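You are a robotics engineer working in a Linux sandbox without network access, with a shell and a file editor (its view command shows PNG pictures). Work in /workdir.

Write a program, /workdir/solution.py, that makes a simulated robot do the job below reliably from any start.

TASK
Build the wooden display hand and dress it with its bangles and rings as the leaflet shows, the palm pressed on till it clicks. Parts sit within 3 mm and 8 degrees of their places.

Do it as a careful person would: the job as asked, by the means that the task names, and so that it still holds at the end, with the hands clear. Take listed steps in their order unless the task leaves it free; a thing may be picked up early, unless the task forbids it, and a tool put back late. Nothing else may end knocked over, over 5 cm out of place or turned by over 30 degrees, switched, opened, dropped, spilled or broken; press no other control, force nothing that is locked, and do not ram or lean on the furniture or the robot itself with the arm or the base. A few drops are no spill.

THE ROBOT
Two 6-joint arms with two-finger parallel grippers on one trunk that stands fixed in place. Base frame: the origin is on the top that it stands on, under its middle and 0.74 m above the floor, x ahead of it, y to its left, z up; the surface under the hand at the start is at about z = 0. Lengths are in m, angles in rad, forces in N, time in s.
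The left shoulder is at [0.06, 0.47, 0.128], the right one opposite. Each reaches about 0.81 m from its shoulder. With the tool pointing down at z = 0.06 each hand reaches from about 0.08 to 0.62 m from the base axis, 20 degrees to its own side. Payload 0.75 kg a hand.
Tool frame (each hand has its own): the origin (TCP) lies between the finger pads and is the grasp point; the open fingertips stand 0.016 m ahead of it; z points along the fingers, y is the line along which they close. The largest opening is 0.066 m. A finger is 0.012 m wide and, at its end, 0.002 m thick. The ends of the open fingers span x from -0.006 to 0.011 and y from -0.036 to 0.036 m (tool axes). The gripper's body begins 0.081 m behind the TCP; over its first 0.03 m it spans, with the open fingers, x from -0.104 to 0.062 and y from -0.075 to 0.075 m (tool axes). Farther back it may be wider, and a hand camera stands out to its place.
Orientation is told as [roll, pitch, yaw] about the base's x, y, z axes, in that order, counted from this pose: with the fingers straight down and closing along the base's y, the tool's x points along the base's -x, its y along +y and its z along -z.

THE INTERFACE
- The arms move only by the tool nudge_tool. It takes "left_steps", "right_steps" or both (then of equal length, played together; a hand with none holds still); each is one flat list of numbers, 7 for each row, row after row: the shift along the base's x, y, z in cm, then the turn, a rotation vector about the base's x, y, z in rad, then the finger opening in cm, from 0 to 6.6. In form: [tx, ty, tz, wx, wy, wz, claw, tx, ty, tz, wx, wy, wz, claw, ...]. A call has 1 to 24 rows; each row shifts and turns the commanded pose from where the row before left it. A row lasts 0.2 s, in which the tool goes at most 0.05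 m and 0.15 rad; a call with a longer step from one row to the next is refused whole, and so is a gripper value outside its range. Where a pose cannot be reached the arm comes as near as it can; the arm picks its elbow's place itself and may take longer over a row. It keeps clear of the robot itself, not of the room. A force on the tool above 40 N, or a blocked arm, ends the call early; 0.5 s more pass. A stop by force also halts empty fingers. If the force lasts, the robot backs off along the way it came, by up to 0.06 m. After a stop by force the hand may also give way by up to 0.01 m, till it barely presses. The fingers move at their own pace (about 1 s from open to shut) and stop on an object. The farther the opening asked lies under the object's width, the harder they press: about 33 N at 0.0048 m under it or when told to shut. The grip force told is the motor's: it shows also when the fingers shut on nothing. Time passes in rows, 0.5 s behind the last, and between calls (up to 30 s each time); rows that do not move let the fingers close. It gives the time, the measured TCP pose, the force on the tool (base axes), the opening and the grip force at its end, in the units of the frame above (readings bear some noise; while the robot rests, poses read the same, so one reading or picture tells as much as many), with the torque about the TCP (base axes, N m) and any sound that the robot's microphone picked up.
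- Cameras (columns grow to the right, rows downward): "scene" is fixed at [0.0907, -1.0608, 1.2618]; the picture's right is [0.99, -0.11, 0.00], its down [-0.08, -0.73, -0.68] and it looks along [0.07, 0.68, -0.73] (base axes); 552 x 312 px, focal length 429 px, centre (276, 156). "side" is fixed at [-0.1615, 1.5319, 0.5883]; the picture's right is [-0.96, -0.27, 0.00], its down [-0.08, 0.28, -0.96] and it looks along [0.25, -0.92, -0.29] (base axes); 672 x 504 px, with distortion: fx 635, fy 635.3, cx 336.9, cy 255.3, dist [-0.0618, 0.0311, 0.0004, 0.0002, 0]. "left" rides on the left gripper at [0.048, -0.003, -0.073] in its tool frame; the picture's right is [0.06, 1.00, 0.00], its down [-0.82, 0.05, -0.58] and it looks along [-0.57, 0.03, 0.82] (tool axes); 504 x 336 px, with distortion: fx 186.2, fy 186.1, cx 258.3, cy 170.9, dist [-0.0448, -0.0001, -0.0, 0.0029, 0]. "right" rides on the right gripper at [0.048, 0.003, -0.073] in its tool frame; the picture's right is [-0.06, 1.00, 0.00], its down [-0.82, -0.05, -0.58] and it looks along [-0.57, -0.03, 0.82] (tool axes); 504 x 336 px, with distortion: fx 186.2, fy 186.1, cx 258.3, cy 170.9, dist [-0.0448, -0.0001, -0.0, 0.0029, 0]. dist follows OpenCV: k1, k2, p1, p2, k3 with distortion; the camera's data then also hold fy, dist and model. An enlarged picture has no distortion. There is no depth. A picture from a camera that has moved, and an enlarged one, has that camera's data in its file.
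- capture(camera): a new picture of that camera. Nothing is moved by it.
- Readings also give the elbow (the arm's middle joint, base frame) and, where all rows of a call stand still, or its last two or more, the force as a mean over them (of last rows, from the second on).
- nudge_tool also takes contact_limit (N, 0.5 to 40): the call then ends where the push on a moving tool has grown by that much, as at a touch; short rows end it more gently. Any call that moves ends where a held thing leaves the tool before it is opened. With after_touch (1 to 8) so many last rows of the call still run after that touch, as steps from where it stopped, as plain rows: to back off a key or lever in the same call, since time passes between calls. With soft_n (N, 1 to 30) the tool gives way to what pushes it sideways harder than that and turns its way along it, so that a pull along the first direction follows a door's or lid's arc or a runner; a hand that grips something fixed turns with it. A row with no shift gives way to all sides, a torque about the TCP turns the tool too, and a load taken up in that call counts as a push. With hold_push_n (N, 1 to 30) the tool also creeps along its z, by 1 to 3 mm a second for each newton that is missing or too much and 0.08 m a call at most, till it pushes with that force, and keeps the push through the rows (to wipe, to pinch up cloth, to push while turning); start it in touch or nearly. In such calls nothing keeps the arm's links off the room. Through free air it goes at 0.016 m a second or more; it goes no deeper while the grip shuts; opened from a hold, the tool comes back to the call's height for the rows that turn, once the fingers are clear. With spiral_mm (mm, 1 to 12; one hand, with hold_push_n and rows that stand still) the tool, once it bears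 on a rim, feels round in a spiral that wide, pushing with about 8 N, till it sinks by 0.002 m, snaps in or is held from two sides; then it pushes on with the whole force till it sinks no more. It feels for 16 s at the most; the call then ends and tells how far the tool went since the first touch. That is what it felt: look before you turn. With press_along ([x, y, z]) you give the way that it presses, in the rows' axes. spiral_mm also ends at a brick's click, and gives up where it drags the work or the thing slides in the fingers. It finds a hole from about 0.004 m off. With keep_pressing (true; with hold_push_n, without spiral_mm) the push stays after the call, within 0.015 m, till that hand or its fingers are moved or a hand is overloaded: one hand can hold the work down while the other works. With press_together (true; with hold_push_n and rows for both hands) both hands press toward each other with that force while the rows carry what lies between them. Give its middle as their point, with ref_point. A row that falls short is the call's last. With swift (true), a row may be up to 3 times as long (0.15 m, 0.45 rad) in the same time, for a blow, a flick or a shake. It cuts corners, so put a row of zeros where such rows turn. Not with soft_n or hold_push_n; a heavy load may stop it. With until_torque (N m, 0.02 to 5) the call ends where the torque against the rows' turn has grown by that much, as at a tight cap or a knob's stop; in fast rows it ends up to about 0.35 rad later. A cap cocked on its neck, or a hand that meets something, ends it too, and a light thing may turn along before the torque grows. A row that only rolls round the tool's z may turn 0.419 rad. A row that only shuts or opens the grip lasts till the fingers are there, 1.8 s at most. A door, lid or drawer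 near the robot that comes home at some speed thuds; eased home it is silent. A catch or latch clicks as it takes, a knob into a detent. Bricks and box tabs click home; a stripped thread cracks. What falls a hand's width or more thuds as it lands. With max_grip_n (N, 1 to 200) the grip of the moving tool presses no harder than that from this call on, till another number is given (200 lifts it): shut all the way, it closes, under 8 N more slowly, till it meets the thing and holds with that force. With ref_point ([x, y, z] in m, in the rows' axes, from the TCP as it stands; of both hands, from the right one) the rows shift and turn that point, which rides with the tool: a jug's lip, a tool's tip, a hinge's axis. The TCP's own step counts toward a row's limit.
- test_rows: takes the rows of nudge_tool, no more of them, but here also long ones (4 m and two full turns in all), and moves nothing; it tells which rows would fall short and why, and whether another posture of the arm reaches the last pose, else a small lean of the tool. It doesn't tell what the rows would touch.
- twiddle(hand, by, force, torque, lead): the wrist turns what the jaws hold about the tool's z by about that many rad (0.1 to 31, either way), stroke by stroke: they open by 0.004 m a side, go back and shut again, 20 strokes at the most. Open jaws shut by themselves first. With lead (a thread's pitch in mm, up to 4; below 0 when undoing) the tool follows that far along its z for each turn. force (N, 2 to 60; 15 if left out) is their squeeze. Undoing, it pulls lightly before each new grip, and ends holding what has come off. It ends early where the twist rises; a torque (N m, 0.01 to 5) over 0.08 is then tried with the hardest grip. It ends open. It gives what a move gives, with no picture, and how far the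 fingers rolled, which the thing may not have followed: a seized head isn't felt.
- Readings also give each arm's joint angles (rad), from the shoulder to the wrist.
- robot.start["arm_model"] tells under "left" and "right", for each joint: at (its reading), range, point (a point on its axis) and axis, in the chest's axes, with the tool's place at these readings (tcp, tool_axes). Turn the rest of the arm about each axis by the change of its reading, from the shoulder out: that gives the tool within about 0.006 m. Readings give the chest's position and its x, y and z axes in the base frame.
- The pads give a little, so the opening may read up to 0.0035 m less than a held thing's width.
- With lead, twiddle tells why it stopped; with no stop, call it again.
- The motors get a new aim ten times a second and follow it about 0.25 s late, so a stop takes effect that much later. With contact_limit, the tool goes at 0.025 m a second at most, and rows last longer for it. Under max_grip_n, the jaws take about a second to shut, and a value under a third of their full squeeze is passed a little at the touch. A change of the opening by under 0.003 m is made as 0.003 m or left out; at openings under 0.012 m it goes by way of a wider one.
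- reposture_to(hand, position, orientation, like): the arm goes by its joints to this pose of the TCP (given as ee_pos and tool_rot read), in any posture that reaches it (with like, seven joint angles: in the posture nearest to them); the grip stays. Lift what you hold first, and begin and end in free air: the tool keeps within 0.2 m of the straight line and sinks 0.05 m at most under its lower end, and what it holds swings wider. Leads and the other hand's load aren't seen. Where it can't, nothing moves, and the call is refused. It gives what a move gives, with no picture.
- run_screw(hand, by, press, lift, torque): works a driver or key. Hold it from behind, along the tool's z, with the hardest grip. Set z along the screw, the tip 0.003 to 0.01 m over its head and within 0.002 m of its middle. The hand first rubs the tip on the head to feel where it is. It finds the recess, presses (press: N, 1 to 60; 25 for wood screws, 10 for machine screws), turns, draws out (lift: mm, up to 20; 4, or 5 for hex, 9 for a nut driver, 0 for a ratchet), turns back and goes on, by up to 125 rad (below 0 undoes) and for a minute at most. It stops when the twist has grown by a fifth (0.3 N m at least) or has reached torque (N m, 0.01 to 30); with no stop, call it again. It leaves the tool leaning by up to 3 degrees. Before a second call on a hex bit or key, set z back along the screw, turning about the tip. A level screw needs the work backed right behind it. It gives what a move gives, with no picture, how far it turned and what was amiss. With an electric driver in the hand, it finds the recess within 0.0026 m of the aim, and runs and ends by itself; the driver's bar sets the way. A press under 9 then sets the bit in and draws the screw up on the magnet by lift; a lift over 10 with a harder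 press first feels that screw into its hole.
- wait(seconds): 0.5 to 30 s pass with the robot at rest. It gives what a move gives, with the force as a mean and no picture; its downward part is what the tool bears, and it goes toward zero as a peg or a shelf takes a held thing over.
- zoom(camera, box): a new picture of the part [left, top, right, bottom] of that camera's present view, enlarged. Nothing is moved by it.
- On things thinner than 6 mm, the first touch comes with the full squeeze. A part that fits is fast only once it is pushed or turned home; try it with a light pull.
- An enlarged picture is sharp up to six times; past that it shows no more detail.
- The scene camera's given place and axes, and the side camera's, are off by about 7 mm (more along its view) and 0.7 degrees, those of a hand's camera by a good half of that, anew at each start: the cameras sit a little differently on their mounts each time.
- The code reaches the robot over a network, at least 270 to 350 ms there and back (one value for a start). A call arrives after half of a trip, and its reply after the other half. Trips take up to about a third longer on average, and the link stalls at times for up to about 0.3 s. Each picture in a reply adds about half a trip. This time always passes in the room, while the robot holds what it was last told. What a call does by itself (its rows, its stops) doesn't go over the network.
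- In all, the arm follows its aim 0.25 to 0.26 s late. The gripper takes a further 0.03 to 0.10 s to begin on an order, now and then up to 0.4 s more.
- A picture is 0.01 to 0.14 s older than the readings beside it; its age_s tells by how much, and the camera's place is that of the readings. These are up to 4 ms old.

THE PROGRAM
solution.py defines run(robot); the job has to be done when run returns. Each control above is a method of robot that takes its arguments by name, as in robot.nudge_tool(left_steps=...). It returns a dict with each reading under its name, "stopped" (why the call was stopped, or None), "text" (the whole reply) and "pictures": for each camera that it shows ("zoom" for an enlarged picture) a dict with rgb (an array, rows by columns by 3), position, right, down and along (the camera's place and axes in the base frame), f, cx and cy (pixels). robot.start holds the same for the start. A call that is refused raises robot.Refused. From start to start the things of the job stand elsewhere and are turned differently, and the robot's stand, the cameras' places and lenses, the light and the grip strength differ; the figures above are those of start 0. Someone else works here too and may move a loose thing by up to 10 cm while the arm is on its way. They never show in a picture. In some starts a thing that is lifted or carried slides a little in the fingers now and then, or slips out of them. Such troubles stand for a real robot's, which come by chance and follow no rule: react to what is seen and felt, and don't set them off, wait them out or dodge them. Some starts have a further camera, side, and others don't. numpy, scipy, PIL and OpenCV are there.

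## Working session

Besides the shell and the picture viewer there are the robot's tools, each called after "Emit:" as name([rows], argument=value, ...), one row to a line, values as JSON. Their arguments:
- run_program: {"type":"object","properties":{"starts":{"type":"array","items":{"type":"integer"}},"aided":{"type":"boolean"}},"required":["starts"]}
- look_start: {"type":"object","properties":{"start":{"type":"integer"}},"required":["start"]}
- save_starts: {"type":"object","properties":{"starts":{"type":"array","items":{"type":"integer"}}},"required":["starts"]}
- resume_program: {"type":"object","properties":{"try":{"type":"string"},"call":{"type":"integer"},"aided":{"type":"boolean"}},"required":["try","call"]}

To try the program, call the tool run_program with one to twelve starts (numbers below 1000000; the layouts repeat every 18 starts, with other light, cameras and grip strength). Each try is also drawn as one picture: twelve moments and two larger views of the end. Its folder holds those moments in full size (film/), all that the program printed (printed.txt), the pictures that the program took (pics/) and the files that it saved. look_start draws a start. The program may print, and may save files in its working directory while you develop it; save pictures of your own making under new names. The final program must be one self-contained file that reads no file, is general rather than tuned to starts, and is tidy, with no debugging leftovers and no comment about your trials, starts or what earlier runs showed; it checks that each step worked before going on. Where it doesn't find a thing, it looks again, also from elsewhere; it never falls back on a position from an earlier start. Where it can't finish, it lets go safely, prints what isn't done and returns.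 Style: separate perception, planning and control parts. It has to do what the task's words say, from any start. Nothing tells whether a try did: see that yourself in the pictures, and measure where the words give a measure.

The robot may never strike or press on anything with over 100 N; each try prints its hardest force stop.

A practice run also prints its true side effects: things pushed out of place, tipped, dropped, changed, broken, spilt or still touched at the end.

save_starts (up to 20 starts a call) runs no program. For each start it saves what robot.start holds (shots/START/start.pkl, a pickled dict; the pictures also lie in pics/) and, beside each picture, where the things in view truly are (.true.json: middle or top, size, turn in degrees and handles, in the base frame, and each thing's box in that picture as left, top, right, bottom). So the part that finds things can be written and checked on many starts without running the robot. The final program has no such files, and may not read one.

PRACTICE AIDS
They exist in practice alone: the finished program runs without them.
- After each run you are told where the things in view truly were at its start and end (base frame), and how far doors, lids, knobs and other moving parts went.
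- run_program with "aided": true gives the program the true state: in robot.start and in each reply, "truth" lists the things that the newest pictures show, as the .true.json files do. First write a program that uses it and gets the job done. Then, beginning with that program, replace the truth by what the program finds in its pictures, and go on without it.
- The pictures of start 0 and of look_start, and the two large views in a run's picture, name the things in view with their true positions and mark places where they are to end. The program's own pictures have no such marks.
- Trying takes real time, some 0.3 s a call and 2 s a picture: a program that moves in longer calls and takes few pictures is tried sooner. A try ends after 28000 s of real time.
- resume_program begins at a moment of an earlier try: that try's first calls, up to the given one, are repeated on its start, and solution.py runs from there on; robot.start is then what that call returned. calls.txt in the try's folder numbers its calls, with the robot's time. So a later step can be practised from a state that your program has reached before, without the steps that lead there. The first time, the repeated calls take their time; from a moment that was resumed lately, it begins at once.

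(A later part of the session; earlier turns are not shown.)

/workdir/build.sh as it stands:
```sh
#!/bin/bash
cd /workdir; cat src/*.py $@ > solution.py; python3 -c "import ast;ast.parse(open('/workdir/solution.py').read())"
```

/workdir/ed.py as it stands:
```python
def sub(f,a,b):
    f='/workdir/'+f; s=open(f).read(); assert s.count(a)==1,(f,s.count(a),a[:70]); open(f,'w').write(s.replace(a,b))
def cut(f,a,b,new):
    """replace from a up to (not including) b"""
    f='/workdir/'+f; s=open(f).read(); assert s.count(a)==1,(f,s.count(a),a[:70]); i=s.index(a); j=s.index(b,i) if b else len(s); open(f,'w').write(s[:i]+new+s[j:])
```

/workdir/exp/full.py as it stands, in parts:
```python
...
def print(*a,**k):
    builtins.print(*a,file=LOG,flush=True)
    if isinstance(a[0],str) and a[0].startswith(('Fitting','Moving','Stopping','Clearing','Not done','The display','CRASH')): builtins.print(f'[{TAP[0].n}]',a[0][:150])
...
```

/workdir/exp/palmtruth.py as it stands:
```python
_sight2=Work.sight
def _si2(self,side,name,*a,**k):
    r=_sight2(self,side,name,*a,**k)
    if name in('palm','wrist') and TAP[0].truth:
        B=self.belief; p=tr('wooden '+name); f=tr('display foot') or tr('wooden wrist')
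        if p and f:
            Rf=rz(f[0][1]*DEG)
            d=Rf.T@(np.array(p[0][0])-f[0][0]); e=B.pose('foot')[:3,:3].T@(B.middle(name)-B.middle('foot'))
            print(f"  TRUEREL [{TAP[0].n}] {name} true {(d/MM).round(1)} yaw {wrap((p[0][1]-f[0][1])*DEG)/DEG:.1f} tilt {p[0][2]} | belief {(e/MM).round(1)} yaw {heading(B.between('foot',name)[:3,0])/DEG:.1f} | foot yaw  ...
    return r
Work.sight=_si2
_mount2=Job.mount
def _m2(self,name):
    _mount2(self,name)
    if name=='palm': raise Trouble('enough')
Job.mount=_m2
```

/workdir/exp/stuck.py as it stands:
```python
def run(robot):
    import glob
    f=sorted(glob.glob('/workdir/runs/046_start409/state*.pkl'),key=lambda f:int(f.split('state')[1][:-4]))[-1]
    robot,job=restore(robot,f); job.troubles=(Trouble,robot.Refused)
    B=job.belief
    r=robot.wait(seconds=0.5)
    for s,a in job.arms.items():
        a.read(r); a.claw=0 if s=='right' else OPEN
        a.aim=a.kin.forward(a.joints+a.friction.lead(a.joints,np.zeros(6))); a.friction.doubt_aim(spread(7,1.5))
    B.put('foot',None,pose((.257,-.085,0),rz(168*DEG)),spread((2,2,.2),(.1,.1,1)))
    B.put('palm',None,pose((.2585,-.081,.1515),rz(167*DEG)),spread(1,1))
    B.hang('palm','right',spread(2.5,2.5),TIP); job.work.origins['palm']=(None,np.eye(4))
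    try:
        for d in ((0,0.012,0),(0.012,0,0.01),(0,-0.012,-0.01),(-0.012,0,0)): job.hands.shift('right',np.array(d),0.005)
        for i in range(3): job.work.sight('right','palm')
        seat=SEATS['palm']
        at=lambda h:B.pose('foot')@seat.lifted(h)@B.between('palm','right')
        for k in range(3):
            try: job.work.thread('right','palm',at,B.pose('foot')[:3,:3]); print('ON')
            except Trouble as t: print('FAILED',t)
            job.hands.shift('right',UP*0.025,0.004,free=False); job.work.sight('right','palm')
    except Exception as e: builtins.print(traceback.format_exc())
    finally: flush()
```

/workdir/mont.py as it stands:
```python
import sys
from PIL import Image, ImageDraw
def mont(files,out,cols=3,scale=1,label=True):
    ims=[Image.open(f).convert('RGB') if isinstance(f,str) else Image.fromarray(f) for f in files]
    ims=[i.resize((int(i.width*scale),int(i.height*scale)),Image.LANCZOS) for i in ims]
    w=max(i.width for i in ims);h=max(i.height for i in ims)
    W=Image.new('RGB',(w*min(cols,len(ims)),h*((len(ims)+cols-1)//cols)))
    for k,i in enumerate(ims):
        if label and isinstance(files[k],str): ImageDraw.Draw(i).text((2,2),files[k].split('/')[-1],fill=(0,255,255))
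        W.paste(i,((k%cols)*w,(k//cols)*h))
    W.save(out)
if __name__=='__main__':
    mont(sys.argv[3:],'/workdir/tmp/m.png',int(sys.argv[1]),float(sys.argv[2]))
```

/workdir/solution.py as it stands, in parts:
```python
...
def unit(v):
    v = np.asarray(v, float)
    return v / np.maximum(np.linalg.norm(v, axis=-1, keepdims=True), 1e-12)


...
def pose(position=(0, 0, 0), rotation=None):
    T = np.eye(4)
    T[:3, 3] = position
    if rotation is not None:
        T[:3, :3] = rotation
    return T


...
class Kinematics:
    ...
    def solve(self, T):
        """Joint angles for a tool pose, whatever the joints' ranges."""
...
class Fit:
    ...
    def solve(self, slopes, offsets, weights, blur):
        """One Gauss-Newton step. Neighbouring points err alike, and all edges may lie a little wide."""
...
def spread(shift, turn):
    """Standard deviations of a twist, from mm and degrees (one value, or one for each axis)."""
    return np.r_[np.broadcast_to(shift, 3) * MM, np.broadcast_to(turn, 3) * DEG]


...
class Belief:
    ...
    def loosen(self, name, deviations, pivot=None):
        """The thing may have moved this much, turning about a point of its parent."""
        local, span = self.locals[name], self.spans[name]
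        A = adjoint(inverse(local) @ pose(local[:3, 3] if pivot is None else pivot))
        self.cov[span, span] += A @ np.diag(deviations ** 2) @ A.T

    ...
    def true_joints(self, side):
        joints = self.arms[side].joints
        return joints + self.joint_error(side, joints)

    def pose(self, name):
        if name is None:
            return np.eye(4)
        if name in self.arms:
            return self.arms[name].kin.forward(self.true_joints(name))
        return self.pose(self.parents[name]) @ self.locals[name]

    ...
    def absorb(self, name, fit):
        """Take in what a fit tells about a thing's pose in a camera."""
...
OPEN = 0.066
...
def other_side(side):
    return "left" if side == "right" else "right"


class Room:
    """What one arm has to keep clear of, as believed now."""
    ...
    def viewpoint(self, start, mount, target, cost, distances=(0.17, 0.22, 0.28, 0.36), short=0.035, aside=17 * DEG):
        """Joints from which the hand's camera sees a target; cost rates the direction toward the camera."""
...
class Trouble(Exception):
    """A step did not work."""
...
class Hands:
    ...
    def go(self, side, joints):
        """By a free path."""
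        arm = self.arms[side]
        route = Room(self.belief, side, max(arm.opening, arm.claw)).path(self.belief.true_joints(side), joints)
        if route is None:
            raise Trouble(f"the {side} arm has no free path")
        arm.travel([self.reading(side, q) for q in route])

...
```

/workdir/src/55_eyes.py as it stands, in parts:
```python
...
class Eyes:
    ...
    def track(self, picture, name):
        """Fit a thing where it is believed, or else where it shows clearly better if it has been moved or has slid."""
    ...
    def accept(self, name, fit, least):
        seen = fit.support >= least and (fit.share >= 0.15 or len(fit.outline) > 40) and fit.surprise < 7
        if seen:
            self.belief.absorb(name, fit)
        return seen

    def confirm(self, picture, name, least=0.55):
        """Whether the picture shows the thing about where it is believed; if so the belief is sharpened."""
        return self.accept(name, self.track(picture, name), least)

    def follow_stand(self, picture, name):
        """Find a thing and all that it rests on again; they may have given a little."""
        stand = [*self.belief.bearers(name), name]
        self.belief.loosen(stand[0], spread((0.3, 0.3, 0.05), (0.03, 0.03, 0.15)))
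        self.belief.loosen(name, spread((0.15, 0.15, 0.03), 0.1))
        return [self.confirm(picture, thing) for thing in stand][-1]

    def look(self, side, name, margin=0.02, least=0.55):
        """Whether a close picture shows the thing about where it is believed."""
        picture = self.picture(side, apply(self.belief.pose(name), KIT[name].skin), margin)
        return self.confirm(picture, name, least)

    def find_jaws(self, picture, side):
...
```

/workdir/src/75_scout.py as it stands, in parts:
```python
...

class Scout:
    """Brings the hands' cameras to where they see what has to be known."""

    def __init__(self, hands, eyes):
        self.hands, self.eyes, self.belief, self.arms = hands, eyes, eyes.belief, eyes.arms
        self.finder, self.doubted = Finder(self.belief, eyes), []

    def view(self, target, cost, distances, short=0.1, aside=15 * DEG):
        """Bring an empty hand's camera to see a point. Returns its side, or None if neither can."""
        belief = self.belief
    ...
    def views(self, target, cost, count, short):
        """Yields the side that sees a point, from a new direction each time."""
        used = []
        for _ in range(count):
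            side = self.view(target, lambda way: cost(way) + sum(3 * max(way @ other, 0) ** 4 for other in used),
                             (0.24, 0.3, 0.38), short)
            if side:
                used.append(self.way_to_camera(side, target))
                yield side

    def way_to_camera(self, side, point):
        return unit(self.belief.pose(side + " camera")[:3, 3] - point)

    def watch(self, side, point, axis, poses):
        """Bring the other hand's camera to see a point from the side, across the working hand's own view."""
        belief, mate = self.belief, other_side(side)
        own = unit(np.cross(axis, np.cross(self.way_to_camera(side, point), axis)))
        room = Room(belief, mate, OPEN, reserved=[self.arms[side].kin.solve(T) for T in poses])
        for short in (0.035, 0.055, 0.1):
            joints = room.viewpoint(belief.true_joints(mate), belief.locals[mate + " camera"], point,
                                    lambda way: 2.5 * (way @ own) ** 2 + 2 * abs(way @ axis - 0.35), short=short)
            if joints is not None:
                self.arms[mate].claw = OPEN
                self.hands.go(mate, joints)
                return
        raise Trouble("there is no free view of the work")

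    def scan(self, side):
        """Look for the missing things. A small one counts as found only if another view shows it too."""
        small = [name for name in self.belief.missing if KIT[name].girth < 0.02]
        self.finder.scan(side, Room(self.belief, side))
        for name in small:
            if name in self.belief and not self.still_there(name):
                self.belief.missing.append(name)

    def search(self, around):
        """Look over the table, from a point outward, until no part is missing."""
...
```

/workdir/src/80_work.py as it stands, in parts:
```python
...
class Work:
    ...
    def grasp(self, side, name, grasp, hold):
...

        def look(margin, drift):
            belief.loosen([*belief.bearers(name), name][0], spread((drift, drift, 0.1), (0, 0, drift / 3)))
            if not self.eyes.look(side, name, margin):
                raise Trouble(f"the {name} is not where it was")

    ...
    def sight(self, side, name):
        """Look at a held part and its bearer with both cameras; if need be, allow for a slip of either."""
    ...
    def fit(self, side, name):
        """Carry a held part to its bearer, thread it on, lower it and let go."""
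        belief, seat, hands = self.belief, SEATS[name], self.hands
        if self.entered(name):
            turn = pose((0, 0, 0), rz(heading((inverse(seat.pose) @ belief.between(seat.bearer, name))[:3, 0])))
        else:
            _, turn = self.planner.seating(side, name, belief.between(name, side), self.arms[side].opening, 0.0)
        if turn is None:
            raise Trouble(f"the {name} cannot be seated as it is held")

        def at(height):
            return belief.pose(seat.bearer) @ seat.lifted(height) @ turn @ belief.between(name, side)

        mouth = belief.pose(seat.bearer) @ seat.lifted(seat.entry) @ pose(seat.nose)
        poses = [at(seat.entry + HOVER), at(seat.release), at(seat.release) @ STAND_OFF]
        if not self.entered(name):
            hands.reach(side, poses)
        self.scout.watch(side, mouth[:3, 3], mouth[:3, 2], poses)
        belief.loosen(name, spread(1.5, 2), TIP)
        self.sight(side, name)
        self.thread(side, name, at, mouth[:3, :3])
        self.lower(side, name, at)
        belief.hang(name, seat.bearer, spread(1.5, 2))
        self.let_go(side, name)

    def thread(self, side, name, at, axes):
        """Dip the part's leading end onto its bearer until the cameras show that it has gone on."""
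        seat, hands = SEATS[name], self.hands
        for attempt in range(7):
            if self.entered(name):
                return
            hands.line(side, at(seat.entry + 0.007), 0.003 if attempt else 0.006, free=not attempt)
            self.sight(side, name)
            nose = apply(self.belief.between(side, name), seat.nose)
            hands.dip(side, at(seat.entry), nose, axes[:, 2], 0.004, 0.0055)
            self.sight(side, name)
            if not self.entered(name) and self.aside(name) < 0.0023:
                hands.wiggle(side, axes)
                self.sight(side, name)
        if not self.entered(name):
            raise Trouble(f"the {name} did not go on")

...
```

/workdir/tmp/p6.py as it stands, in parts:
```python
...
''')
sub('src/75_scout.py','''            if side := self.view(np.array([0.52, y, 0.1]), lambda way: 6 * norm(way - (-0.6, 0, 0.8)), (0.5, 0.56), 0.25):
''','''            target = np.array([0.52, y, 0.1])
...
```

View /workdir/tmp/m.png

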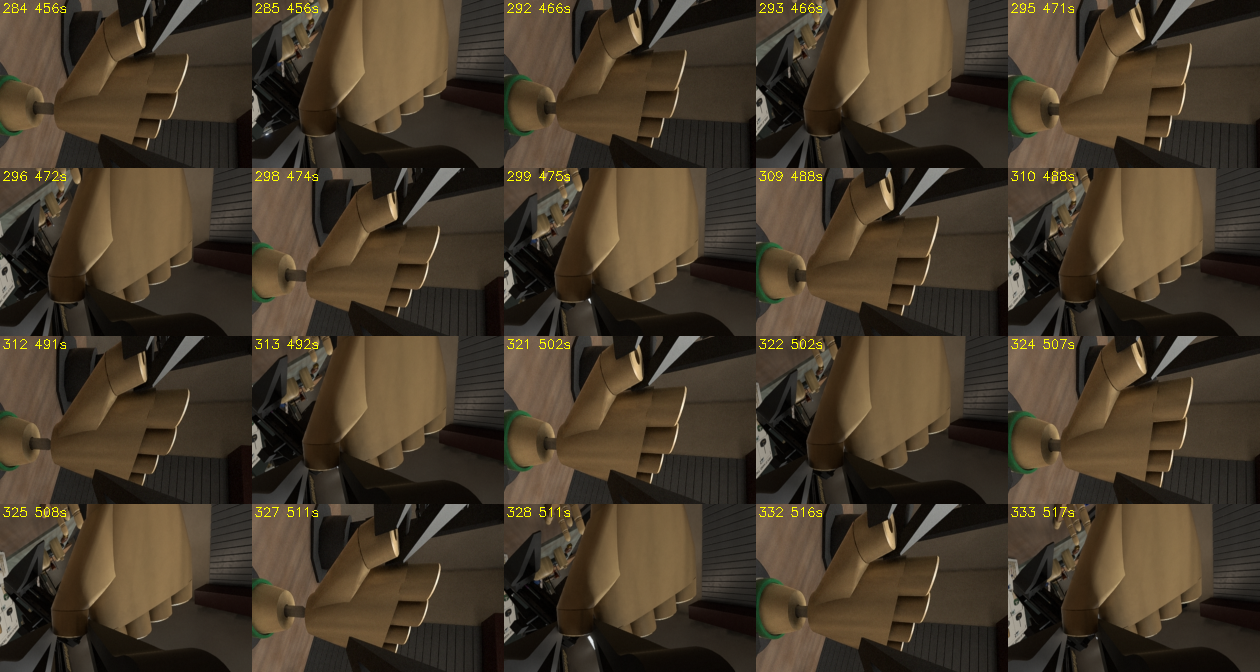

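```bash
cd /workdir && sed -i "s/(.2585,-.081,.120)/(.2585,-.081,.1515)/; /job.hands.shift('right',UP\*0.025,0.005)/d" exp/stuck.py && ./build.sh exp/rig.py exp/full.py exp/palmtruth.py exp/stuck.py
```

```text
(no output)
```

Emit:
resume_program(try="045_start409", call=368, aided=true)

```text
start 409: the program ran to its end; ended at 728 s after 129 calls; force stops 0; side effects: show palm is still touched; picture: runs/049_start409/film.png
truly, at the start (base frame, m): display foot middle [0.219, -0.151, 0.06], turned 1.0 degrees; wooden wrist middle [0.404, -0.333, 0.038], turned 21.0 degrees; resin bangle middle [0.286, -0.348, 0.008], turned 167.0 degrees; resin bangle middle [0.426, -0.04, 0.008], turned 63.0 degrees; resin bangle middle [0.413, -0.438, 0.008], turned 59.0 degrees; wooden thumb middle [0.256, 0.3, 0.009], turned 168.0 degrees; medium wooden finger middle [0.24, 0.243, 0.049], turned -102.0 degrees; long wooden finger middle [0.222, 0.159, 0.056], turned -102.0 degrees; medium wooden finger middle [0.205, 0.074, 0.049], turned -102.0 degrees; short wooden finger middle [0.231, 0.201, 0.041], turned -102.0 degrees; band ring middle [0.165, 0.17, 0.023], turned -102.0 degrees; band ring middle [0.151, 0.102, 0.023], turned -102.0 degrees; band ring middle [0.179, 0.239, 0.023], turned -102.0 degrees; wooden palm middle [0.437, -0.21, 0.015], turned -169.0 degrees; leaflet middle [0.566, 0.247, 0.133], turned -80.0 degrees; peg board middle [0.19, 0.165, 0.012], turned -102.0 degrees
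truly, at the end (base frame, m): display foot middle [0.257, -0.085, 0.06], turned 168.0 degrees; wooden wrist middle [0.257, -0.084, 0.058], turned 75.0 degrees; resin bangle middle [0.256, -0.084, 0.028], turned 108.0 degrees; resin bangle middle [0.256, -0.085, 0.043], turned 9.0 degrees; resin bangle middle [0.256, -0.084, 0.058], turned 28.0 degrees; wooden thumb middle [0.256, 0.3, 0.009], turned 168.0 degrees; medium wooden finger middle [0.24, 0.243, 0.049], turned -102.0 degrees; long wooden finger middle [0.222, 0.159, 0.056], turned -102.0 degrees; medium wooden finger middle [0.205, 0.074, 0.049], turned -102.0 degrees; short wooden finger middle [0.231, 0.201, 0.041], turned -102.0 degrees; band ring middle [0.165, 0.17, 0.023], turned -102.0 degrees; band ring middle [0.151, 0.102, 0.023], turned -102.0 degrees; band ring middle [0.179, 0.239, 0.023], turned -102.0 degrees; wooden palm middle [0.274, -0.085, 0.188], turned 167.0 degrees; peg board middle [0.19, 0.165, 0.012], turned -102.0 degrees; leaflet middle [0.566, 0.247, 0.133], turned -80.0 degrees
```

```bash
cd /workdir && ./build.sh && cmp solution.py bak/solution045.py && echo restored; grep -E "TRUEREL|OFFSET|^ON|FAILED|dip rows|wiggle" runs/049_start409/log.txt | sed 's/| foot yaw.*//; s/before.*now//; s/entry 25//; s/lead.*//' | cut -c1-125 | head -90
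```

```text
restored
  OFFSET palm  [-4.2 -4.4 65.1] tilt 2.6 
  TRUEREL [276] palm true [-16.6  -3.5 146. ] yaw -1.0 tilt 3 | belief [-15.9  -4.4 147.1] yaw -1.3 
  OFFSET palm  [-3.6 -3.6 65.6] tilt 3.2 
  TRUEREL [278] palm true [-15.4  -4.3 146. ] yaw -1.0 tilt 3 | belief [-15.2  -4.6 147.6] yaw -1.3 
  OFFSET palm  [-3.  -4.7 65.3] tilt 2.8 
  TRUEREL [280] palm true [-14.5  -4.1 146. ] yaw -1.0 tilt 3 | belief [-14.6  -5.1 147.3] yaw -1.4 
  OFFSET palm  [-0.3  1.5 34.8] tilt 0.7 
  TRUEREL [283] palm true [-13.8   2.2 115. ] yaw 0.0 tilt 2 | belief [-13.9   2.1 116.2] yaw -0.3 
  [289] 590s r thread.dip rows 5 F [-10.1  -5.2   2.3] 
  OFFSET palm  [-0.4  0.2 21. ] tilt 1.5 
  TRUEREL [291] palm true [-15.1  -1.2 101. ] yaw 0.0 tilt 1 | belief [-15.   -0.5 102.1] yaw -0.4 
ON
  OFFSET palm  [-1.4  0.8 43.7] tilt 1.9 
  TRUEREL [294] palm true [-16.1  -1.4 124. ] yaw 0.0 tilt 1 | belief [-15.9  -0.4 124.9] yaw -0.4 
  OFFSET palm  [-0.6 -1.2 32. ] tilt 1.3 
  TRUEREL [297] palm true [-15.1  -1.2 113. ] yaw 1.0 tilt 1 | belief [-14.2  -0.  113.4] yaw -0.4 
  [303] 606s r thread.dip rows 5 F [-5.7 -2.6  3.3] 
  OFFSET palm  [ 0.2  0.4 20.6] tilt 1.5 
  TRUEREL [305] palm true [-15.9  -2.3 102. ] yaw 1.0 tilt 2 | belief [-14.4  -0.4 101.7] yaw -0.1 
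ON
  OFFSET palm  [-0.2  0.1 43.7] tilt 1.1 
  TRUEREL [308] palm true [-15.9  -2.3 126. ] yaw 1.0 tilt 2 | belief [-14.7  -0.5 124.8] yaw 0.7 
  OFFSET palm  [ 0.7  2.5 31.3] tilt 1.3 
  TRUEREL [311] palm true [-13.9  -1.9 112. ] yaw 0.0 tilt 1 | belief [-13.3   1.3 112.6] yaw 0.7 
  [315] 620s r thread.dip rows 5 F [-0.8 -2.1  5.2] 
  OFFSET palm  [-0.8 -3.  23. ] tilt 0.7 
  TRUEREL [317] palm true [-16.4  -4.5 105. ] yaw -1.0 tilt 1 | belief [-15.1  -2.7 104.2] yaw -0.6 
  OFFSET palm  [ 0.1  0.8 32.1] tilt 1.2 
  TRUEREL [320] palm true [-14.9  -2.1 114. ] yaw 0.0 tilt 1 | belief [-13.8  -0.3 113.4] yaw 0.3 
  [322] 628s r thread.dip rows 5 F [-0.5 -1.7  6.2] 
  OFFSET palm  [ 0.8 -1.5 22.8] tilt 2.1 
  TRUEREL [324] palm true [-15.2  -5.3 105. ] yaw 0.0 tilt 3 | belief [-14.1  -2.7 103.8] yaw -0.4 
  [325] 633s r _run_code.thread.wiggle rows 17 F [-3.  -6.5  3.4] 
  OFFSET palm  [ 2.4 -1.9 23.1] tilt 4.5 
  TRUEREL [327] palm true [-16.4  -4.5 104. ] yaw -1.0 tilt 5 | belief [-15.   -1.6 103.3] yaw -1.3 
  OFFSET palm  [ 0.6 -0.6 29.2] tilt 1.3 
  TRUEREL [330] palm true [-13.5  -3.9 112. ] yaw 1.0 tilt 1 | belief [-12.5  -1.4 110.7] yaw 0.5 
  [338] 648s r thread.dip rows 5 F [-2.3 -3.1  5.9] 
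  OFFSET palm  [-0.  -1.3 22.7] tilt 1.5 
  TRUEREL [340] palm true [-16.4  -4.5 105. ] yaw 0.0 tilt 2 | belief [-14.8  -1.9 103.8] yaw -0.7 
  [341] 654s r _run_code.thread.wiggle rows 17 F [-3.  -4.2  4. ] 
  OFFSET palm  [-0.2 -2.1 23. ] tilt 4.1 
  TRUEREL [343] palm true [-18.6  -4.  104. ] yaw -1.0 tilt 4 | belief [-17.2  -0.9 103.3] yaw -2.0 
  OFFSET palm  [-0.5 -1.  29. ] tilt 1.3 
  TRUEREL [346] palm true [-14.5  -4.1 112. ] yaw 0.0 tilt 1 | belief [-13.3  -1.  110.7] yaw 0.2 
  [355] 671s r thread.dip rows 5 F [-5.  -3.1  4.1] 
  OFFSET palm  [ 0.9 -0.1 22.7] tilt 1.9 
  TRUEREL [357] palm true [-15.4  -4.3 105. ] yaw 0.0 tilt 2 | belief [-14.   -0.9 103.7] yaw -0.6 
  [358] 676s r _run_code.thread.wiggle rows 17 F [-1.9 -4.4  2. ] 
  OFFSET palm  [ 1.1 -1.9 23.1] tilt 3.6 
  TRUEREL [360] palm true [-16.4  -4.5 104. ] yaw -1.0 tilt 4 | belief [-15.5  -1.1 103.5] yaw -1.8 
  OFFSET palm  [-0.7 -1.1 31.2] tilt 0.4 
  TRUEREL [363] palm true [-15.4  -4.3 114. ] yaw 0.0 tilt 1 | belief [-14.2  -1.2 112.6] yaw 0.2 
  [366] 685s r thread.dip rows 5 F [ 0.  -0.4  6.3] 
  OFFSET palm  [ 1.2  0.2 22.8] tilt 1.4 
  TRUEREL [368] palm true [-14.5  -4.1 105. ] yaw 1.0 tilt 1 | belief [-12.9  -1.  104.1] yaw 0.2 
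  [369] 691s r _run_code.thread.wiggle rows 17 F [-2.7 -5.2  3.9] 
  OFFSET palm  [ 3.  -0.1 23.3] tilt 3.3 
  TRUEREL [371] palm true [-14.7  -3.1 104. ] yaw 0.0 tilt 3 | belief [-13.3  -0.3 103.8] yaw -0.6 
  OFFSET palm  [-0.7  0.4 28.4] tilt 1.4 
  TRUEREL [374] palm true [-14.7  -3.1 111. ] yaw 1.0 tilt 2 | belief [-13.4   0.1 110.1] yaw 0.5 
  [377] 700s r thread.dip rows 5 F [-1.5 -1.4  4.5] 
  OFFSET palm  [ 1.7 -0.3 23. ] tilt 1.8 
  TRUEREL [379] palm true [-14.5  -4.1 105. ] yaw 0.0 tilt 2 | belief [-12.9  -1.5 104.1] yaw -0.1 
  [380] 706s r _run_code.thread.wiggle rows 17 F [-3.2 -5.2  4.1] 
  OFFSET palm  [ 3.6 -1.5 23.5] tilt 3.4 
  TRUEREL [382] palm true [-14.3  -5.1 104. ] yaw -1.0 tilt 4 | belief [-12.9  -1.7 103.9] yaw -0.9 
  OFFSET palm  [-1.  -0.7 29.8] tilt 1.3 
  TRUEREL [385] palm true [-14.7  -3.1 112. ] yaw 0.0 tilt 2 | belief [-13.8  -0.4 111.4] yaw 0.2 
  [390] 717s r thread.dip rows 5 F [-5.  -3.6  4.6] 
  OFFSET palm  [-1.1  0.1 23.1] tilt 1.3 
  TRUEREL [392] palm true [-16.6  -3.5 105. ] yaw 0.0 tilt 1 | belief [-15.5  -0.4 104.2] yaw -0.8 
  [393] 723s r _run_code.thread.wiggle rows 17 F [-2.3 -4.9  4.7] 
  OFFSET palm  [-0.7 -0.5 23.4] tilt 3.8 
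  TRUEREL [395] palm true [-18.8  -3.  104. ] yaw -1.0 tilt 4 | belief [-17.5   0.2 103.7] yaw -1.6 
FAILED the palm did not go on
  OFFSET palm  [ 0.1 -1.3 46.3] tilt 2.4 
  TRUEREL [398] palm true [-16.6  -3.5 128. ] yaw -1.0 tilt 2 | belief [-15.5  -0.7 127.1] yaw -1.2 
```

```bash
cd /workdir; grep -E "\[(283|284|311|312|346|347|385|386)\] [lr] " runs/049_start409/log.txt | cut -c1-140; ls runs/049_start409/v*.png | head -3; python3 mont.py 2 1.3 runs/049_start409/v0385.png runs/049_start409/v0386.png
```

```text
    [283] r palm: ok sup 0.81 sh 0.69 sur 1.5 d [ 0.1 -0.3  0.4] -> [76.9 33.6 44. ] [-66.2 -75.6  30.9]
    [311] r palm: ok sup 0.85 sh 0.71 sur 2.3 d [ 0.  -0.4 -0.7] -> [76.2 32.7 45.8] [-67.1 -75.8  30. ]
    [346] r palm: ok sup 0.90 sh 0.74 sur 0.3 d [-0.5 -1.  -0.4] -> [72.3 32.2 52.3] [-70.1 -80.4  26.6]
    [385] r palm: ok sup 0.88 sh 0.76 sur 1.3 d [-0.1 -0.3 -0.3] -> [68.3 32.1 57.8] [-71.2 -84.4  23.8]
runs/049_start409/v0275.png
runs/049_start409/v0276.png
runs/049_start409/v0277.pngTraceback (most recent call last):
  File "/workdir/mont.py", line 13, in <module>
    mont(sys.argv[3:],'/workdir/tmp/m.png',int(sys.argv[1]),float(sys.argv[2]))
    ~~~~^^^^^^^^^^^^^^^^^^^^^^^^^^^^^^^^^^^^^^^^^^^^^^^^^^^^^^^^^^^^^^^^^^^^^^^
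  File "/workdir/mont.py", line 4, in mont
    ims=[Image.open(f).convert('RGB') if isinstance(f,str) else Image.fromarray(f) for f in files]
         ~~~~~~~~~~^^^
    fp = builtins.open(filename, "rb")
FileNotFoundError: [Errno 2] No such file or directory: 'runs/049_start409/v0386.png'
```

View /workdir/tmp/m.png

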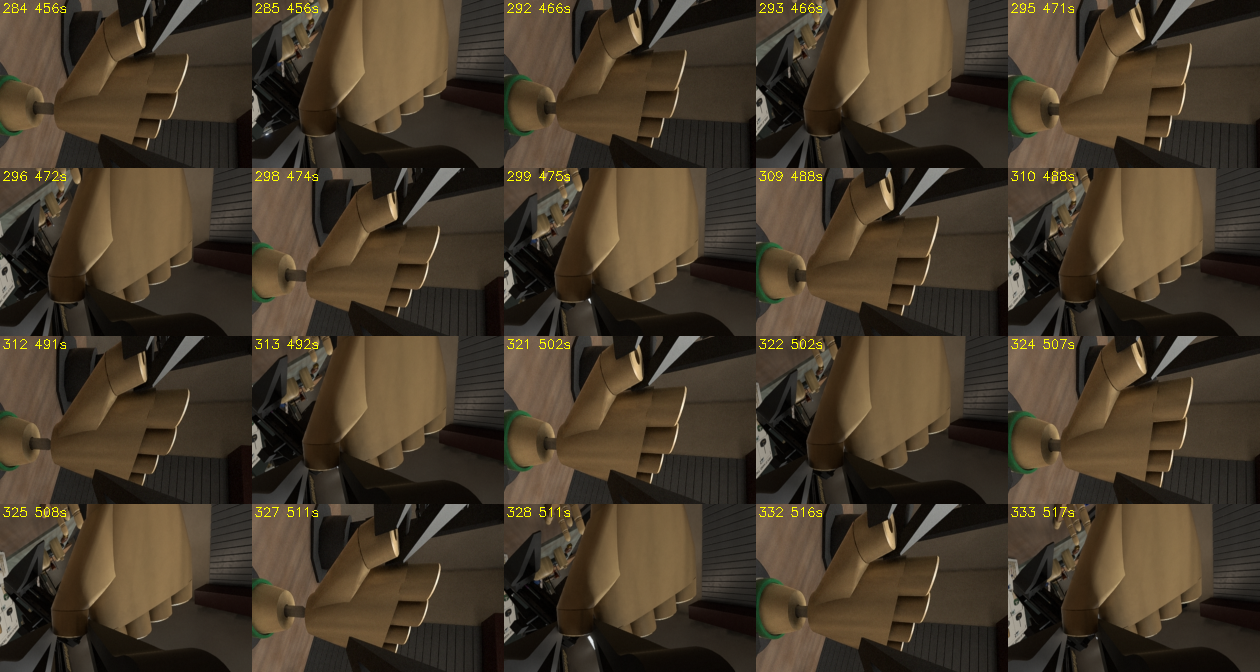

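```bash
cd /workdir && grep -E "\[(282|296|310|329|345|384)\] [lr] " runs/049_start409/log.txt | cut -c1-140; python3 mont.py 2 1.3 runs/049_start409/v0384.png runs/049_start409/v0385.png && echo drawn; sed -n '/^class Fit/,$p' src/40_pictures.py
```

```text
    [282] l foot: ok sup 1.00 sh 0.16 sur 1.9 d [ 0.7 -0.7 -0.2] -> [260.1 -87.2   0.1] [ -0.    0.1 168.1]
    [282] l wrist: ok sup 0.98 sh 0.59 sur 2.0 d [-0.8  0.   0.4] -> [-0.6 -0.8 20.7] [-0.2  0.   2.9]
    [282] l palm: ok sup 0.93 sh 0.87 sur 1.0 d [-0.3 -0.5 -0. ] -> [77.4 33.4 43.8] [-66.4 -75.2  31. ]
    [282] l palm: ok sup 0.92 sh 0.85 sur 0.6 d [-0.1 -0.1 -0. ] -> [76.9 33.6 44.1] [-66.2 -75.6  30.9]
    [296] l foot: NO sup 1.00 sh 0.13 sur 0.6 d [ 0.  -0.3 -0.1] -> [260.3 -86.1   0.2] [ -0.    0.1 168.4]
    [296] l wrist: ok sup 0.98 sh 0.59 sur 0.5 d [-0.2 -0.3  0.2] -> [-0.6 -0.9 20.7] [-0.3  0.2  3. ]
    [296] l palm: ok sup 0.92 sh 0.86 sur 0.5 d [-0.3  0.   0. ] -> [77.2 33.3 43.8] [-66.2 -75.1  31.1]
    [296] l palm: ok sup 0.85 sh 0.87 sur 4.5 d [-0.5  2.2 -0.7] -> [76.  32.8 46.4] [-67.  -76.3  29.7]
    [310] l foot: NO sup 1.00 sh 0.12 sur 0.9 d [ 0.1 -0.3 -0.3] -> [260.3 -84.2  -0. ] [  0.1  -0.1 167.7]
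    [310] l wrist: ok sup 0.96 sh 0.59 sur 0.4 d [ 0.1  0.1 -0.1] -> [-0.9 -1.1 20.6] [-0.4  0.2  3.2]
    [310] l palm: ok sup 0.96 sh 0.86 sur 2.6 d [-0.5  2.6  1.2] -> [75.7 33.1 45.3] [-67.3 -75.6  30.5]
    [310] l palm: ok sup 0.95 sh 0.85 sur 0.8 d [-0.   0.1  0. ] -> [76.2 32.8 45.7] [-67.1 -75.8  30.1]
    [329] l foot: NO sup 1.00 sh 0.13 sur 1.6 d [ 0.  -0.5 -0.5] -> [259.5 -82.9  -0.3] [  0.1  -0.3 167.7]
    [329] l wrist: ok sup 0.98 sh 0.58 sur 0.5 d [ 0.1  0.2 -0.2] -> [-0.7 -1.3 20.5] [-0.7  0.1  3.3]
    [329] l palm: ok sup 0.94 sh 0.87 sur 2.1 d [-0.3  0.5 -1.3] -> [73.8 33.4 49.2] [-68.2 -78.1  29.2]
    [329] l palm: ok sup 0.95 sh 0.87 sur 0.8 d [-0.1  0.   0. ] -> [74.2 33.  49.2] [-68.3 -78.   28.9]
    [345] l foot: NO sup 0.94 sh 0.12 sur 1.7 d [-0.1 -0.7 -0.5] -> [258.9 -82.6  -0.4] [  0.1  -0.4 167.8]
    [345] l wrist: ok sup 0.98 sh 0.58 sur 0.4 d [ 0.1  0.2 -0.1] -> [-0.6 -1.3 20.4] [-0.8  0.1  3.3]
    [345] l palm: ok sup 0.96 sh 0.87 sur 1.9 d [ 0.1  0.3 -1.2] -> [72.4 33.1 51.6] [-69.2 -79.9  27.6]
    [345] l palm: ok sup 0.98 sh 0.86 sur 2.5 d [0.4 0.4 0.3] -> [72.4 32.4 52.2] [-69.9 -80.   27. ]
    [384] l foot: NO sup 1.00 sh 0.11 sur 2.1 d [ 0.3 -0.9 -0.4] -> [257.7 -82.8  -0.8] [  0.1  -0.5 167.9]
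    [384] l wrist: ok sup 0.98 sh 0.58 sur 0.3 d [-0.   0.1 -0. ] -> [-0.3 -1.3 20.3] [-0.9  0.2  3.4]
    [384] l palm: ok sup 0.94 sh 0.85 sur 1.0 d [ 0.1  0.4 -0.8] -> [68.2 32.4 57.5] [-71.2 -84.3  24.1]
    [384] l palm: ok sup 0.92 sh 0.85 sur 0.4 d [0.  0.1 0. ] -> [68.3 32.1 57.8] [-71.2 -84.3  23.8]
drawn
class Fit:
    """A shape laid on a picture's edges, starting from an expected pose and its covariance."""

    def __init__(self, picture, shape, expected, cov, others=()):
        self.picture, self.shape, self.others = picture, shape, others
        self.expected, self.cov = expected, cov + np.eye(6) * 1e-10
        self.twist, self.placed = np.zeros(6), expected
        self.support = self.share = self.surprise = 0.0
        self.score = -np.inf
        self.scale = picture.f / max(apply(expected, shape.middle)[2], 0.03)
        self.spacing = float(np.clip(shape.radius * self.scale / 22, 1.5, 6))
        if self.trace():
            self.descend(self.shift())

    def descend(self, off):
        """Close in on the edges; while that fails, begin again with a longer search."""
        start, reaches = copy(self), (60, 36, 22, 13, 8, 4, 3)
        for first in (8, 13, 22, 60):
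            if self.support > 0.93 or first > max(4 * off, 8):
                break
            trial = copy(start)
            if all(trial.refine(reach) for reach in reaches if reach <= first) and trial.judge() > self.score:
                vars(self).update(vars(trial))

    def trace(self):
        self.outline = Outline(self.picture, self.shape, self.placed, self.others, self.spacing)
        self.share = self.outline.share
        return len(self.outline) >= 12

    def solve(self, slopes, offsets, weights, blur):
        """One Gauss-Newton step. Neighbouring points err alike, and all edges may lie a little wide."""
        weights = weights * min(1, 25 / len(weights)) / (blur ** 2 + (0.12 * MM * self.scale) ** 2)
        weighted = slopes * weights[:, None]
        wide, total = weighted.sum(0), weights.sum() + 1 / 0.35 ** 2
        self.information = weighted.T @ slopes - np.outer(wide, wide) / total
        pull = weighted.T @ offsets - wide * (weights @ offsets) / total
        twist = self.cov @ np.linalg.solve(np.eye(6) + self.information @ self.cov,
                                           pull + self.information @ self.twist)
        self.pull = pull - self.information @ (twist - self.twist)
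        self.twist, self.placed = twist, self.expected @ twist_pose(twist)

    def shift(self):
        """Slide the whole outline to where it fits best. Returns how far its points may still be off."""
        seen, pixels, normals = self.outline.at(self.placed)
        slopes = self.outline.slopes(self.placed, seen, normals)
        sway = np.array([self.outline.slopes(self.placed, seen, np.tile(axis, (len(seen), 1))).mean(0)
                         for axis in np.eye(2)])
        spread = sway @ self.cov @ sway.T + np.eye(2)
        reach = int(min(4 * np.sqrt(spread.diagonal().max()) + 2, 90))
        grid = np.stack(np.meshgrid(*[np.arange(-reach, reach + 1)] * 2), -1)
        left = self.cov - self.cov @ sway.T @ np.linalg.solve(spread, sway @ self.cov)
        off = np.percentile(np.sqrt(np.abs((slopes @ left * slopes).sum(1))), 90)
        score = cv2.GaussianBlur(self.picture.match(pixels, normals, reach), (0, 0), 1 + reach / 40)
        score *= 1 / (1 + 0.04 * (grid @ np.linalg.inv(spread) * grid).sum(-1))
        self.solve(slopes, normals @ grid.reshape(-1, 2)[score.argmax()], np.ones(len(seen)), 3.0)
        return off

    def refine(self, reach):
        if not self.trace():
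            return False
        _, start, normals = self.outline.at(self.placed)
        offsets, strength = self.picture.steps(start, normals, reach)
        for width in np.geomspace(reach / 1.5, reach / 3.5, 4):
            seen, pixels, _ = self.outline.at(self.placed)
            gaps = offsets - ((pixels - start) * normals).sum(1)[:, None]
            odds = np.minimum(strength / 0.15, 1) ** 2 * np.exp(-0.5 * (gaps / width) ** 2)
            self.weights = odds.sum(1) / (odds.sum(1) + 0.12)
            self.solve(self.outline.slopes(self.placed, seen, normals),
                       (odds * gaps).sum(1) / (odds.sum(1) + 1e-12), self.weights, width / 2)
        return True

    def judge(self):
        """Support is the share of the silhouette that lies on edges; surprise is in standard deviations.

        The score is the length of outline, in pixels, that lies on edges, less the length that does not.
        """
        rim, found = self.outline.rim, self.weights > 0.4
        self.score = float((2 * self.weights - 0.9).sum() * self.spacing)
        self.support = float(max(found[rim].mean(), found.mean())) if rim.any() else 0.0
        self.surprise = float(np.sqrt(self.twist @ np.linalg.solve(self.cov, self.twist)))
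        return self.score
```

View /workdir/tmp/m.png

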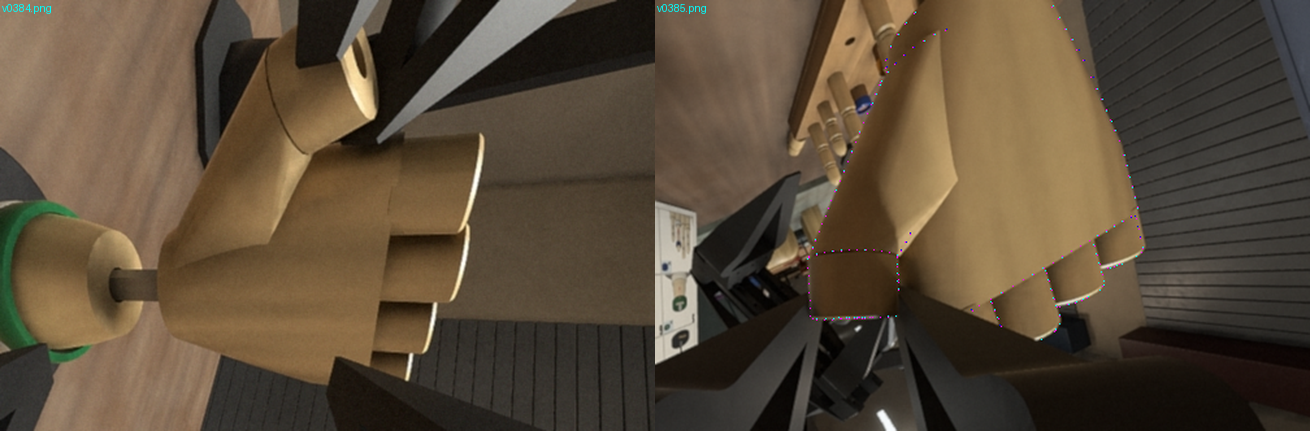

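```bash
cd /workdir && cat ed.py && python3 - <<'EOF'
import glob,re,collections
st=collections.defaultdict(collections.Counter)
for f in glob.glob('runs/02[569]_*/log.txt')+glob.glob('runs/032_*/log.txt'):
    name=None
    for l in open(f):
        if l.startswith('====='): name=l.split(' ',1)[1].strip(); n=0
        elif 'thread.dip rows' in l: n+=1
        elif l.startswith('DONE'): st[name][n]+=1
for k,v in st.items(): print(k,sorted(v.items()))
EOF
grep -n "accept(\|confirm(" src/*.py; sed -n '/def viewpoint/,/def path/p' src/60_room.py; sed -n 1,25p src/10_geometry.py
```

```text
def sub(f,a,b):
    f='/workdir/'+f; s=open(f).read(); assert s.count(a)==1,(f,s.count(a),a[:70]); open(f,'w').write(s.replace(a,b))
def cut(f,a,b,new):
    """replace from a up to (not including) b"""
    f='/workdir/'+f; s=open(f).read(); assert s.count(a)==1,(f,s.count(a),a[:70]); i=s.index(a); j=s.index(b,i) if b else len(s); open(f,'w').write(s[:i]+new+s[j:])
wrist [(1, 31), (4, 1)]
red bangle [(1, 32)]
white bangle [(1, 32)]
green bangle [(1, 31), (2, 1)]
palm [(1, 28), (2, 2), (3, 1)]
thumb [(1, 21), (2, 10)]
index [(1, 28), (2, 2), (3, 1)]
middle [(1, 24), (2, 7)]
third [(1, 29), (2, 1), (4, 1)]
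little [(1, 27), (2, 3)]
gold ring [(1, 30)]
silver ring [(0, 2), (1, 29)]
blue ring [(1, 29)]
src/55_eyes.py:77:    def accept(self, name, fit, least):
src/55_eyes.py:83:    def confirm(self, picture, name, least=0.55):
src/55_eyes.py:85:        return self.accept(name, self.track(picture, name), least)
src/55_eyes.py:92:        return [self.confirm(picture, thing) for thing in stand][-1]
src/55_eyes.py:97:        return self.confirm(picture, name, least)
src/57_finder.py:96:        return self.eyes.confirm(picture, name, 0.7) and (name != "foot" or self.face_foot(picture))
src/57_finder.py:110:        return self.eyes.confirm(picture, "foot")
src/57_finder.py:135:        self.eyes.confirm(picture, deck)
src/57_finder.py:160:        if not self.eyes.confirm(picture, "board", 0.7):
src/57_finder.py:173:        if not all(self.eyes.confirm(picture, name) for name in rings):
src/57_finder.py:186:                self.eyes.accept(name, fit, 0.85)
src/80_work.py:124:                part |= self.eyes.confirm(picture, name)
src/80_work.py:125:            self.eyes.accept(name, self.eyes.fit(pictures[0], name), 0.7)
    def viewpoint(self, start, mount, target, cost, distances=(0.17, 0.22, 0.28, 0.36), short=0.035, aside=17 * DEG):
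        """Joints from which the hand's camera sees a target; cost rates the direction toward the camera."""
        options = []
        base = heading(target - self.kin.shoulder)
        for azimuth in base + np.arange(-180, 180, 15) * DEG:
            for slant in np.arange(5, 86, 10) * DEG:
                sight = tool_axes(azimuth, slant)
                rating = cost(-sight[:, 2])
                if not np.isfinite(rating):
                    continue
                for roll in (0, np.pi / 2, -np.pi / 2, 0.9 * np.pi, -0.9 * np.pi):
                    R = sight @ rz(roll) @ ry(aside)
                    for distance in distances:
                        eye = target - sight[:, 2] * distance
                        joints = self.kin.solve(pose(eye - R @ mount[:3, 3], R))
                        if self.kin.margin(joints) > 0.08:
                            options.append((rating + 4 * distance + 0.2 * np.abs(joints - start).max(), joints, eye))
        for _, joints, eye in sorted(options, key=lambda option: option[0]):
            if self.clearance(joints) > 0.03 and self.apart(joints) > 0.042 and self.sees(eye, target, short):
                return joints
        return None


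"""Builds the wooden display hand and dresses it with its bangles and rings, in the leaflet's order.

Perception lays the parts' known shapes on the pictures of the two hand cameras and keeps one belief about the
parts' poses and the arms' errors. Planning picks the hand, the grasp, the path and the view. Control carries
each part to its seat with one hand while the other hand's camera watches, and checks it there.
"""

from copy import copy
from itertools import chain, product

import cv2
import numpy as np
from scipy.optimize import linear_sum_assignment
from scipy.spatial import ConvexHull
from scipy.spatial.distance import cdist
from scipy.spatial.transform import Rotation

# ======================================================================================
# Geometry
# ======================================================================================

MM = 1e-3
DEG = np.pi / 180
UP = np.array([0.0, 0.0, 1.0])
```

```bash
cd /workdir && python3 - <<'EOF'
from ed import *
cut('src/55_eyes.py','    def follow_stand','    def look(','''    def follow_stand(self, picture, name):
        """Find a thing and all that it rests on again; they may have given a little. A glimpse of a bearer counts."""
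        belief, bearers = self.belief, self.belief.bearers(name)
        belief.loosen([*bearers, name][0], spread((0.3, 0.3, 0), (0, 0, 0.15)))
        belief.loosen(name, spread((0.15, 0.15, 0.03), 0.1))
        for bearer in bearers:
            fit = self.track(picture, bearer)
            if not self.accept(bearer, fit, 0.55) and fit.support > 0.9 and fit.surprise < 4:
                belief.absorb(bearer, fit)
        return self.confirm(picture, name)

''')
cut('src/75_scout.py','    def watch(','    def scan(','''    def watches(self, side, point, axis, poses):
        """Each step brings the other hand's camera to a new side view of a point, across the working hand's own."""
        belief, mate, used = self.belief, other_side(side), []
        own = unit(np.cross(axis, np.cross(self.way_to_camera(side, point), axis)))

        def cost(way):
            return 2.5 * (way @ own) ** 2 + 2 * abs(way @ axis - 0.35) + sameness(way, used)

        while True:
            room = Room(belief, mate, OPEN, reserved=[self.arms[side].kin.solve(T) for T in poses])
            options = (room.viewpoint(belief.true_joints(mate), belief.locals[mate + " camera"], point, cost, short=short)
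                       for short in (0.035, 0.055, 0.1))
            if (joints := next((option for option in options if option is not None), None)) is None:
                raise Trouble("there is no free view of the work")
            self.arms[mate].claw = OPEN
            self.hands.go(mate, joints)
            used.append(self.way_to_camera(mate, point))
            yield

''')
sub('src/75_scout.py','''            side = self.view(target, lambda way: cost(way) + sum(3 * max(way @ other, 0) ** 4 for other in used),
                             (0.24, 0.3, 0.38), short)
''','''            side = self.view(target, lambda way: cost(way) + sameness(way, used), (0.24, 0.3, 0.38), short)
''')
sub('src/75_scout.py','''class Scout:
''','''def sameness(way, used):
    """The cost of looking from nearly the same direction again."""
    return sum(3 * max(way @ other, 0) ** 4 for other in used)


class Scout:
''')
sub('src/80_work.py','''        self.scout.watch(side, mouth[:3, 3], mouth[:3, 2], poses)
''','''        watches = self.scout.watches(side, mouth[:3, 3], mouth[:3, 2], poses)
        next(watches)
''')
sub('src/80_work.py','self.thread(side, name, at, mouth[:3, :3])','self.thread(side, name, at, mouth[:3, :3], watches)')
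sub('src/80_work.py','''    def thread(self, side, name, at, axes):
        """Dip the part's leading end onto its bearer until the cameras show that it has gone on."""
''','''    def thread(self, side, name, at, axes, watches):
        """Dip the part's leading end onto its bearer until the cameras show it on. Two misses call for a new view."""
''')
sub('src/80_work.py','for attempt in range(7):','for attempt in range(8):')
sub('src/80_work.py','''free=not attempt)
            self.sight(side, name)
''','''free=not attempt)
            if attempt and attempt % 2 == 0:
                next(watches)
            self.sight(side, name)
''')
sub('exp/stuck.py','''        for k in range(3):
            try: job.work.thread('right','palm',at,B.pose('foot')[:3,:3]); print('ON')''','''        for k in range(9):
            try: job.work.thread('right','palm',at,B.pose('foot')[:3,:3],iter(range(99))); print('ON')''')
EOF
cat > bias.py <<'EOF'
"""bias.py RUN: belief minus truth of the palm's centre (x/y mm) at each sight, with dips and outcomes"""
import sys,re,numpy as np
out=''
for l in open(f'runs/{sys.argv[1]}/log.txt'):
    m=re.search(r'TRUEREL.*palm true \[(.*?)\].*belief \[(.*?)\]',l)
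    if m:
        t,b=(np.array(g.split(),float) for g in m.groups()); out+='%.1f/%.1f '%tuple((b-t)[:2])
    elif 'thread.dip rows' in l: out+='D '
    elif 'wiggle rows' in l: out+='w '
    elif 'watches' in l: out+='VIEW '
    elif l.startswith(('ON','FAILED')): out+=l
print(out)
EOF
./build.sh exp/rig.py exp/full.py exp/palmtruth.py exp/stuck.py; awk 'length>120{print FILENAME": "FNR}' src/*.py
```

```text
src/75_scout.py: 56
```

Emit:
resume_program(try="045_start409", call=368, aided=true)

```text
start 409: the program ran to its end; ended at 951 s after 307 calls; force stops 0; side effects: show palm is still touched; picture: runs/050_start409/film.png
truly, at the start (base frame, m): display foot middle [0.219, -0.151, 0.06], turned 1.0 degrees; wooden wrist middle [0.404, -0.333, 0.038], turned 21.0 degrees; resin bangle middle [0.286, -0.348, 0.008], turned 167.0 degrees; resin bangle middle [0.426, -0.04, 0.008], turned 63.0 degrees; resin bangle middle [0.413, -0.438, 0.008], turned 59.0 degrees; wooden thumb middle [0.256, 0.3, 0.009], turned 168.0 degrees; medium wooden finger middle [0.24, 0.243, 0.049], turned -102.0 degrees; long wooden finger middle [0.222, 0.159, 0.056], turned -102.0 degrees; medium wooden finger middle [0.205, 0.074, 0.049], turned -102.0 degrees; short wooden finger middle [0.231, 0.201, 0.041], turned -102.0 degrees; band ring middle [0.165, 0.17, 0.023], turned -102.0 degrees; band ring middle [0.151, 0.102, 0.023], turned -102.0 degrees; band ring middle [0.179, 0.239, 0.023], turned -102.0 degrees; wooden palm middle [0.437, -0.21, 0.015], turned -169.0 degrees; leaflet middle [0.566, 0.247, 0.133], turned -80.0 degrees; peg board middle [0.19, 0.165, 0.012], turned -102.0 degrees
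truly, at the end (base frame, m): display foot middle [0.256, -0.084, 0.06], turned 168.0 degrees; wooden wrist middle [0.257, -0.084, 0.058], turned 75.0 degrees; resin bangle middle [0.256, -0.084, 0.028], turned 108.0 degrees; resin bangle middle [0.256, -0.084, 0.043], turned 9.0 degrees; resin bangle middle [0.256, -0.084, 0.058], turned 28.0 degrees; wooden thumb middle [0.256, 0.3, 0.009], turned 168.0 degrees; medium wooden finger middle [0.24, 0.243, 0.049], turned -102.0 degrees; long wooden finger middle [0.222, 0.159, 0.056], turned -102.0 degrees; medium wooden finger middle [0.205, 0.074, 0.049], turned -102.0 degrees; short wooden finger middle [0.231, 0.201, 0.041], turned -102.0 degrees; band ring middle [0.165, 0.17, 0.023], turned -102.0 degrees; band ring middle [0.151, 0.102, 0.023], turned -102.0 degrees; band ring middle [0.179, 0.239, 0.023], turned -102.0 degrees; wooden palm middle [0.273, -0.086, 0.189], turned 166.0 degrees; peg board middle [0.19, 0.165, 0.012], turned -102.0 degrees; leaflet middle [0.566, 0.247, 0.133], turned -80.0 degrees
```

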